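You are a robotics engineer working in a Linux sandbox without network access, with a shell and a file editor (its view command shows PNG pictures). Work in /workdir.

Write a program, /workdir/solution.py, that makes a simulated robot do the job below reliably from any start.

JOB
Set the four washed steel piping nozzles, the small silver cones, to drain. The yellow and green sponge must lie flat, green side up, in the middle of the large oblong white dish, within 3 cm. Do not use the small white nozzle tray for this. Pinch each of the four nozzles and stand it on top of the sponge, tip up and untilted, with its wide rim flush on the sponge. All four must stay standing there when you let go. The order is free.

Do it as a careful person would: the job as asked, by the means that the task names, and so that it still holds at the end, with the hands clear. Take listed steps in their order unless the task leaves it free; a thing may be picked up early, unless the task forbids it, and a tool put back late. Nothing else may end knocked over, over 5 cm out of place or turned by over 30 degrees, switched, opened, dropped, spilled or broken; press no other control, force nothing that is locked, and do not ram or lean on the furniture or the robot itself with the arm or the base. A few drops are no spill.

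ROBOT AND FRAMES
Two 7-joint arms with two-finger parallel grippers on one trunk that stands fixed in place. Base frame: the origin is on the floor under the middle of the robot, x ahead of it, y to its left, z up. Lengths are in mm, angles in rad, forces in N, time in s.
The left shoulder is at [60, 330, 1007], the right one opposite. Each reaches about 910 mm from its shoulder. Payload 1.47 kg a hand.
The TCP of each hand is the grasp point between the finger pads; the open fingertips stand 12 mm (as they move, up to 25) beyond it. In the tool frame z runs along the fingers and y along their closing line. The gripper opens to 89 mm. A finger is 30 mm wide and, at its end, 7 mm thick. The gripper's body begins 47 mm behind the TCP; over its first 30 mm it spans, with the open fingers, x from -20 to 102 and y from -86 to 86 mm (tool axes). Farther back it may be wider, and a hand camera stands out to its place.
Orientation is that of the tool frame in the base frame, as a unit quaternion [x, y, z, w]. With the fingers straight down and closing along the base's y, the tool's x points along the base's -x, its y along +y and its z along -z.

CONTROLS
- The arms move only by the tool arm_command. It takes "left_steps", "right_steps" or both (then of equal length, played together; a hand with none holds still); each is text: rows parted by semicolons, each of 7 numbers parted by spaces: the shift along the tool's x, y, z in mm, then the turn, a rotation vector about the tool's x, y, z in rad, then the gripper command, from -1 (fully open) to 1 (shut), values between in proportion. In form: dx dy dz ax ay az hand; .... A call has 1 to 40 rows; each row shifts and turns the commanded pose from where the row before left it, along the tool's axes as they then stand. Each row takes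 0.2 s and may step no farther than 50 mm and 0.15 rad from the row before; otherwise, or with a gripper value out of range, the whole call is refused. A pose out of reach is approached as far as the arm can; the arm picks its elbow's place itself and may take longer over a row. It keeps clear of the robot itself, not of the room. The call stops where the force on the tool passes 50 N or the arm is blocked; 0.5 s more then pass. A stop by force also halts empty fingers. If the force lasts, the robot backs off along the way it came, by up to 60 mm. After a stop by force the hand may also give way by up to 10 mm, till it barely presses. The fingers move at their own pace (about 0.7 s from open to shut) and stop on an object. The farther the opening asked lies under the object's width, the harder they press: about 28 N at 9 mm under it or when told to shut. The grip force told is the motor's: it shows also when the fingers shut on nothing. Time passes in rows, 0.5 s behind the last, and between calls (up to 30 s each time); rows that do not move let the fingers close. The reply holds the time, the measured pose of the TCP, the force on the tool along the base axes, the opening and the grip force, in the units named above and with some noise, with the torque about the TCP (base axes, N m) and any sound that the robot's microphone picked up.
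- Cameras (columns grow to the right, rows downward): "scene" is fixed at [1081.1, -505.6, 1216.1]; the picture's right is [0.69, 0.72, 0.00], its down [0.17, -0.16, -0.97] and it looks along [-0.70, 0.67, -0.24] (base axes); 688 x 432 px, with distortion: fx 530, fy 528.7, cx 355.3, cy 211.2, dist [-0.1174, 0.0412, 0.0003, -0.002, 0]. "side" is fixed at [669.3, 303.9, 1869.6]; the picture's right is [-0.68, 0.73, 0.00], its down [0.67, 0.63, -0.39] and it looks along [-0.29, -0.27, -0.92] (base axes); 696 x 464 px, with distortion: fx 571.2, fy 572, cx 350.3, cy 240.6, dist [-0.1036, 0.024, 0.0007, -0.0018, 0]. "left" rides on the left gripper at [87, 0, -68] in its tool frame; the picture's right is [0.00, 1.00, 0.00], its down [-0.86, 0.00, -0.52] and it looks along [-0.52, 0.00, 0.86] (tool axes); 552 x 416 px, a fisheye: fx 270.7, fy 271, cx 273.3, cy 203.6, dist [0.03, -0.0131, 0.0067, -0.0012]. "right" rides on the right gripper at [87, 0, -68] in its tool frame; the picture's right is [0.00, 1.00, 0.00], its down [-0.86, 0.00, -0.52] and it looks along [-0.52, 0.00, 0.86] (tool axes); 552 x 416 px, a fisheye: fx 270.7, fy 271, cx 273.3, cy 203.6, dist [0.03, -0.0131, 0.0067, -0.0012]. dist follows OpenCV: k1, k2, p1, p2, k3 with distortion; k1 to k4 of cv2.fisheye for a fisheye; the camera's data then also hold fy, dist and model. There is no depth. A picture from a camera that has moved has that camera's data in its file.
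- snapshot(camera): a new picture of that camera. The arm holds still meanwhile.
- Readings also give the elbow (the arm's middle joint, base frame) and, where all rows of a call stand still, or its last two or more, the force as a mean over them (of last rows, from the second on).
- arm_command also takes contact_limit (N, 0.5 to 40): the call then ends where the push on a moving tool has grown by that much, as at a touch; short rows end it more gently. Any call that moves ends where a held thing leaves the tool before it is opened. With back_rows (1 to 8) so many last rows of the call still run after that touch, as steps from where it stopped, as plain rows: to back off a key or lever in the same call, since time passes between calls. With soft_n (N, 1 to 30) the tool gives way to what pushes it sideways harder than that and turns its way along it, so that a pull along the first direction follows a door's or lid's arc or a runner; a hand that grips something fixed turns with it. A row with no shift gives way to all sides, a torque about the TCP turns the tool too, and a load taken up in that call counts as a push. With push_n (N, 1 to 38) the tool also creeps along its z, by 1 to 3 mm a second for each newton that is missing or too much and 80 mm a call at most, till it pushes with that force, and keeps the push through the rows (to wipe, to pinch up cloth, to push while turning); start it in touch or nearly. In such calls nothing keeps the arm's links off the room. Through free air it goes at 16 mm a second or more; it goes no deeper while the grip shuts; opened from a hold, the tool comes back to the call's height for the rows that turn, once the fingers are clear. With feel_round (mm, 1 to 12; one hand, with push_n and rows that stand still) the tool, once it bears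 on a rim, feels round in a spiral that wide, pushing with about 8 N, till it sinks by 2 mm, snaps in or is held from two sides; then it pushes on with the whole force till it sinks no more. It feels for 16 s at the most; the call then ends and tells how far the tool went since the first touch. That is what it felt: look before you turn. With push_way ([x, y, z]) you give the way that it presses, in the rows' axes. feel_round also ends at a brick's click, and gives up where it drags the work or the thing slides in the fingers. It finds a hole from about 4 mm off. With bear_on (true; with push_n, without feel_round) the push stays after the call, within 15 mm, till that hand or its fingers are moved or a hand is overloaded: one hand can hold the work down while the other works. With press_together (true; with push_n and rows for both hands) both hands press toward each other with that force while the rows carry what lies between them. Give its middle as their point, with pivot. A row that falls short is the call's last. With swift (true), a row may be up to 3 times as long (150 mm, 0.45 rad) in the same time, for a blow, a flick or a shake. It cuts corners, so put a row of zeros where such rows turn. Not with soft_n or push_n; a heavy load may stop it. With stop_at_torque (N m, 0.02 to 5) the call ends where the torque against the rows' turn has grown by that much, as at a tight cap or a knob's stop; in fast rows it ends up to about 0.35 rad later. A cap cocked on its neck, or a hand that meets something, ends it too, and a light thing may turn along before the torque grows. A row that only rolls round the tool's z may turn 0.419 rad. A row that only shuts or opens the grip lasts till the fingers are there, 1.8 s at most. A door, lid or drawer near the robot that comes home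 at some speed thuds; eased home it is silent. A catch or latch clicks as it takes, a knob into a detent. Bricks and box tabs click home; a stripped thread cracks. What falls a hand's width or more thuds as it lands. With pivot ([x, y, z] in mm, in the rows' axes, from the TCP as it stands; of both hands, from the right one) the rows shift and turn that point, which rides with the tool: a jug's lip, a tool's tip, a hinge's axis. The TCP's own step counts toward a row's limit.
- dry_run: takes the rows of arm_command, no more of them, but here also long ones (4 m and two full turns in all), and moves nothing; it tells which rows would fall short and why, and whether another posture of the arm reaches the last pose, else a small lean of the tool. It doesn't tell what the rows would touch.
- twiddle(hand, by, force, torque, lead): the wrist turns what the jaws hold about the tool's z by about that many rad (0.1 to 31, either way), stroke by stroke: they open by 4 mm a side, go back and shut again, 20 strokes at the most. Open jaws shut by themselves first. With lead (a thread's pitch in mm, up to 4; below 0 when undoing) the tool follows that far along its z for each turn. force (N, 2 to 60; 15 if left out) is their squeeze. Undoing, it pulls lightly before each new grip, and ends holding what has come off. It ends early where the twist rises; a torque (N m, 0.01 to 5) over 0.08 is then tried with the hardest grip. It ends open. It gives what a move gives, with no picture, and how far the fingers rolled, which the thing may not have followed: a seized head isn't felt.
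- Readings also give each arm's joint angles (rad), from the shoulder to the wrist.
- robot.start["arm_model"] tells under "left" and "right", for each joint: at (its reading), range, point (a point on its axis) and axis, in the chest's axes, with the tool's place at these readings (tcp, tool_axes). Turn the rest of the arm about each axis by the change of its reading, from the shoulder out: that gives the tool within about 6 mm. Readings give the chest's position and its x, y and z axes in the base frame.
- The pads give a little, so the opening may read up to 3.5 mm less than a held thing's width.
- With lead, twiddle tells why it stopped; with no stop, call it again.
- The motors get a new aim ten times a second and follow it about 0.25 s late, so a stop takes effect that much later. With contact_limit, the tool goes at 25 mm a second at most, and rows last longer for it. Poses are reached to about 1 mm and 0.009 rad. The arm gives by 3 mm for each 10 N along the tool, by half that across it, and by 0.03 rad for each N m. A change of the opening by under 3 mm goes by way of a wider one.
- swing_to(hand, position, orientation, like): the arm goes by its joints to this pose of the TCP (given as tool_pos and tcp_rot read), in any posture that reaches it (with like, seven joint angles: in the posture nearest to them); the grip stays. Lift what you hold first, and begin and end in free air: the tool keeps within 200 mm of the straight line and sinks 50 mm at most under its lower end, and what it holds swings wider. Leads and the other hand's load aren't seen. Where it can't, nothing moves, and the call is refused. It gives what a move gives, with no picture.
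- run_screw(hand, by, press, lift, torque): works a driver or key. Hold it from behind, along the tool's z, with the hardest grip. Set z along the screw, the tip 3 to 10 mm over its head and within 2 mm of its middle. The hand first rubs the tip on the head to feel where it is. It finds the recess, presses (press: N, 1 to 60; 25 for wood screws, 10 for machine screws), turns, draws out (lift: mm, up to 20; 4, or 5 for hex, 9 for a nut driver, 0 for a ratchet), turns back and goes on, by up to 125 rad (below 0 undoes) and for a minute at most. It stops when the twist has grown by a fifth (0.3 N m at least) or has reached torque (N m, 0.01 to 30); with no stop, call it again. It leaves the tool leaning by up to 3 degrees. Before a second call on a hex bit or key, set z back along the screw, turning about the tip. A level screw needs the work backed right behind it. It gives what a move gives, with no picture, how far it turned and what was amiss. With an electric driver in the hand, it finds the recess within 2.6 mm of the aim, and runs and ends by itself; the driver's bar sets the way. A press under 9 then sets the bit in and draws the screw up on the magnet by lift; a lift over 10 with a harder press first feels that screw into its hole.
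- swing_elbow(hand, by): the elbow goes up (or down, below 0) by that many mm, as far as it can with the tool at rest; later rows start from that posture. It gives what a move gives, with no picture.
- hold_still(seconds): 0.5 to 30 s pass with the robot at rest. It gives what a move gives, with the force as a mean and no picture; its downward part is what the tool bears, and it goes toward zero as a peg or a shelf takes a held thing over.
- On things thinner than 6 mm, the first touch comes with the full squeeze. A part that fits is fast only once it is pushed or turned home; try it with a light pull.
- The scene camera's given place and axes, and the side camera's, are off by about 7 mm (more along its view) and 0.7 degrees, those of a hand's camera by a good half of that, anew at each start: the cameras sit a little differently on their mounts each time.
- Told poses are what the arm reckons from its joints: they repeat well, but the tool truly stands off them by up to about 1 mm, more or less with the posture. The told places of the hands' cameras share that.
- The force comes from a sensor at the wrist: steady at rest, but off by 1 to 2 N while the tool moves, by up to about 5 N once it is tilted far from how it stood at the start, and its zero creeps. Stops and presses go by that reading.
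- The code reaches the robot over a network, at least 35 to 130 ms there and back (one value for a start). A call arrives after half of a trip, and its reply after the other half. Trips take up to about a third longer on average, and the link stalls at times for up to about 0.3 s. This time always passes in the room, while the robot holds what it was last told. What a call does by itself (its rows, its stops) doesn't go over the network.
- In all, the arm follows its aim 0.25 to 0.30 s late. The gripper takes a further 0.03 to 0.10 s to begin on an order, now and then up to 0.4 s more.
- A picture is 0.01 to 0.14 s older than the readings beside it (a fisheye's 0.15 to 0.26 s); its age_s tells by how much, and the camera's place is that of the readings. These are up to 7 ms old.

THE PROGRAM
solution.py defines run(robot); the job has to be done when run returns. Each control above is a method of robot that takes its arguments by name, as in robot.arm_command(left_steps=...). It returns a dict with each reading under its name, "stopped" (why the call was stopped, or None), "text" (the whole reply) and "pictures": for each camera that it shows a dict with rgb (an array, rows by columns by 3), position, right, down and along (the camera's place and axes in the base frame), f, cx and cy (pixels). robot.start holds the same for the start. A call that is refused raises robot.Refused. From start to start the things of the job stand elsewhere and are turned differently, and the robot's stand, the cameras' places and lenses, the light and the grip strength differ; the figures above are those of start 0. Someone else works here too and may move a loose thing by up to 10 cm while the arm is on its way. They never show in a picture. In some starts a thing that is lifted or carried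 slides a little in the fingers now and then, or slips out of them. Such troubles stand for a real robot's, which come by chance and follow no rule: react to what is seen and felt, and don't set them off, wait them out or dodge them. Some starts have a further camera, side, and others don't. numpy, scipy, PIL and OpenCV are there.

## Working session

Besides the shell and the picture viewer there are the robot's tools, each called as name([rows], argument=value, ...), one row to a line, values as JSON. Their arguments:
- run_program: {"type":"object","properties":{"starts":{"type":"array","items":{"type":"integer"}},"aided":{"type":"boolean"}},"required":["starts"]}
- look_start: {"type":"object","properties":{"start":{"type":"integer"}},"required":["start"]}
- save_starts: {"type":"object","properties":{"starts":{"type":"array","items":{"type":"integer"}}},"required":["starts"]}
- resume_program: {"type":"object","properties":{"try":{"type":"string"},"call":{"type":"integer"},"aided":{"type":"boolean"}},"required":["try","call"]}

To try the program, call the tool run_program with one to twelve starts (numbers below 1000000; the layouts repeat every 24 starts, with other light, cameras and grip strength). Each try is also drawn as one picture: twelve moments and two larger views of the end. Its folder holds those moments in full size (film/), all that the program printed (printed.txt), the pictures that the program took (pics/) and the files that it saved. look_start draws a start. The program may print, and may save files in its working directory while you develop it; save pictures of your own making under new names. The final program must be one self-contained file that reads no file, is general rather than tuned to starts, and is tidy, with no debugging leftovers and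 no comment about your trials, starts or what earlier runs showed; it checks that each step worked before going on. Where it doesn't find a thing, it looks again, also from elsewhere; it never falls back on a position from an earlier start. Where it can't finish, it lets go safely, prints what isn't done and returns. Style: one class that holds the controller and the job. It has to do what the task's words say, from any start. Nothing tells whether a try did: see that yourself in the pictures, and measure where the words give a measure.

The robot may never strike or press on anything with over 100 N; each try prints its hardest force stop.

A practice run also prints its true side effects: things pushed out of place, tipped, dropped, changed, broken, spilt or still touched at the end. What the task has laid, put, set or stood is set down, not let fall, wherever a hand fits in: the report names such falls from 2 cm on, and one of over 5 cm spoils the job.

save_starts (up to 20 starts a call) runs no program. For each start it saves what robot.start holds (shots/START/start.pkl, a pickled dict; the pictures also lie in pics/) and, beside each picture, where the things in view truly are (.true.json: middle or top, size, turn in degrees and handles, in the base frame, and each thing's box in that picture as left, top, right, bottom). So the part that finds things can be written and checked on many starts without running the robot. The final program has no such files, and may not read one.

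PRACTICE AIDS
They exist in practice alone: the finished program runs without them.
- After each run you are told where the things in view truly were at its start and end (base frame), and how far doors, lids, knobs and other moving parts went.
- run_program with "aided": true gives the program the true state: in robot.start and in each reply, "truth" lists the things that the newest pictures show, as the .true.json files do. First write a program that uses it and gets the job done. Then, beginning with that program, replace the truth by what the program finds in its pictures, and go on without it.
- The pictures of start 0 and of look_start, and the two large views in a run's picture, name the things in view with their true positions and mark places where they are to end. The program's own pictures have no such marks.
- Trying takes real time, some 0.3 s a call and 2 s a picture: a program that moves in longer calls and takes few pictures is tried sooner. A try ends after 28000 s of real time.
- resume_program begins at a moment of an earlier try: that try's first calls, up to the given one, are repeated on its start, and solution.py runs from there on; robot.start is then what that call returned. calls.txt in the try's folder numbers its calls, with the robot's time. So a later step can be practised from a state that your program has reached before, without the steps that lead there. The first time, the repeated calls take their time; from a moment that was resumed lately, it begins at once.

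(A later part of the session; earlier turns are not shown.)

View /tmp/side24.png

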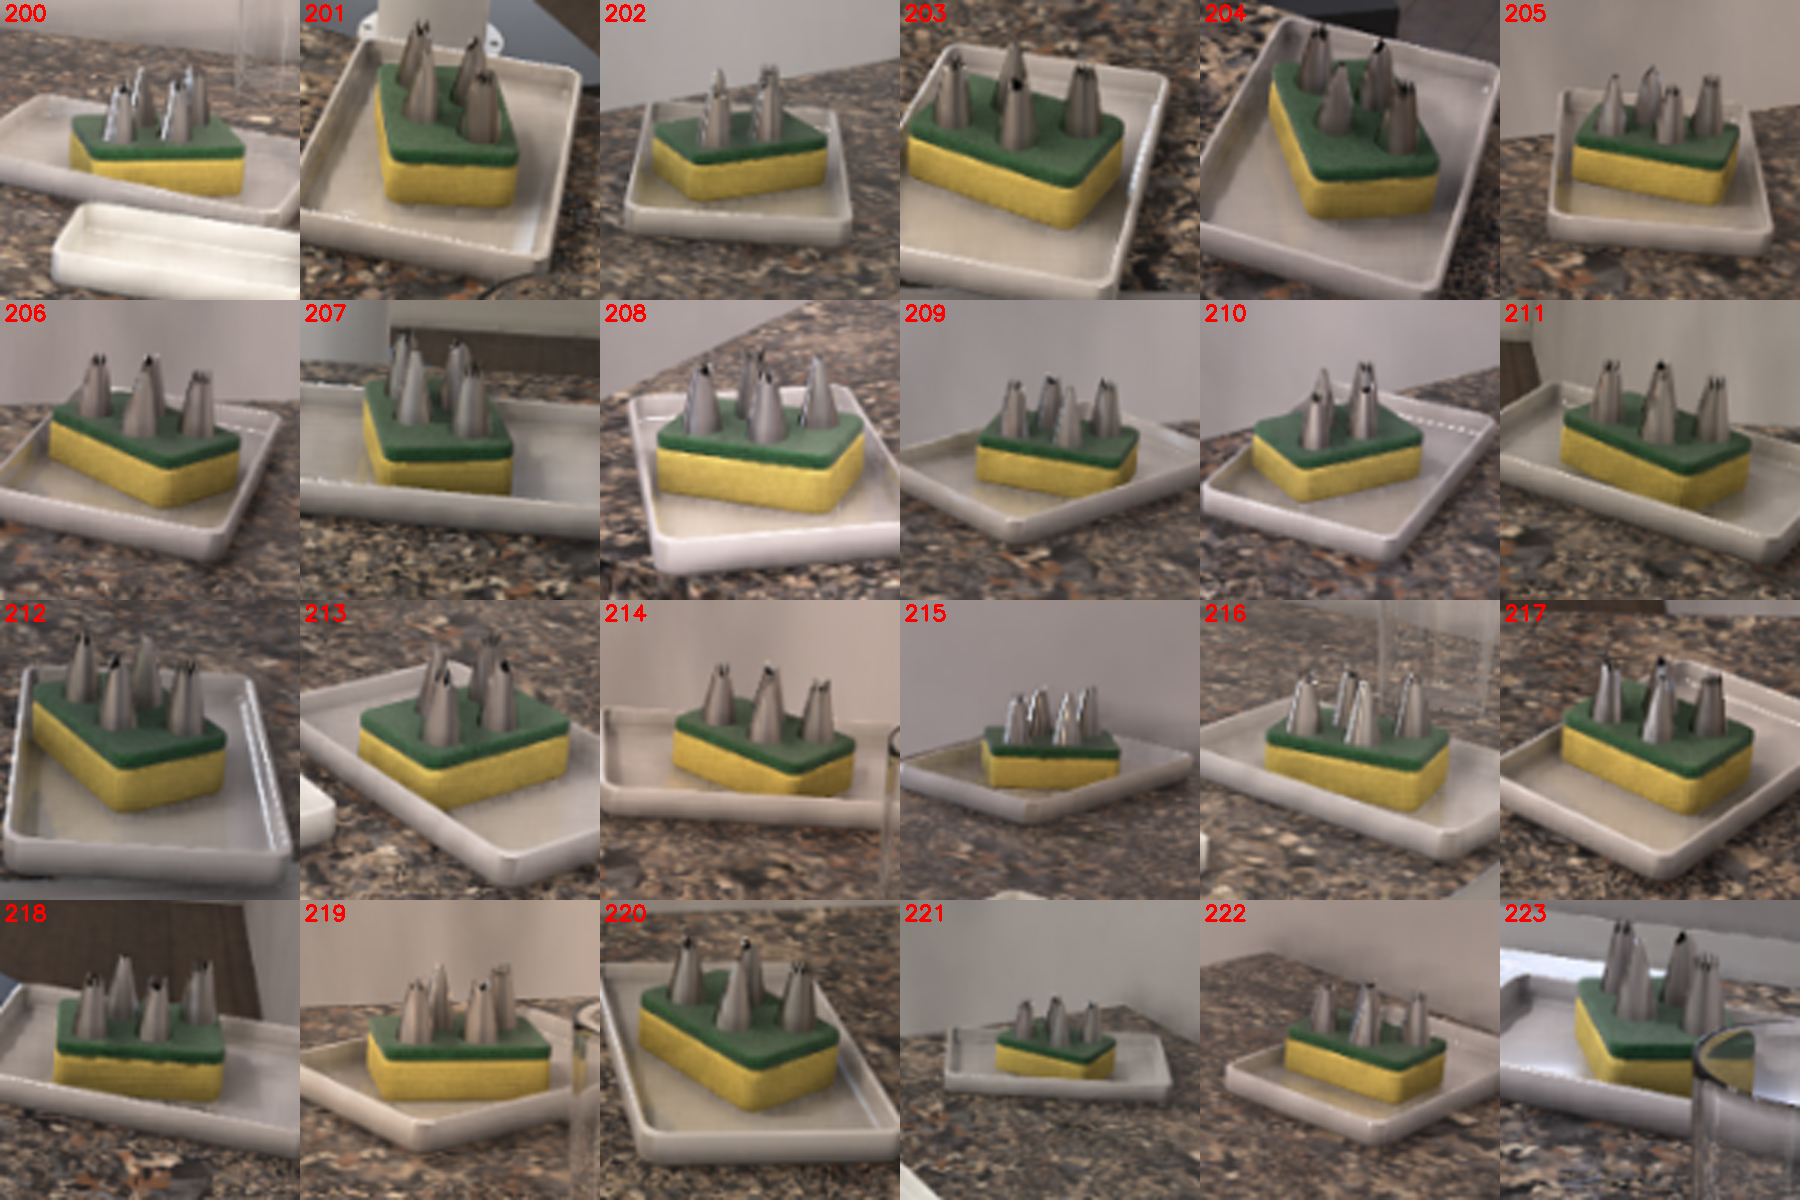

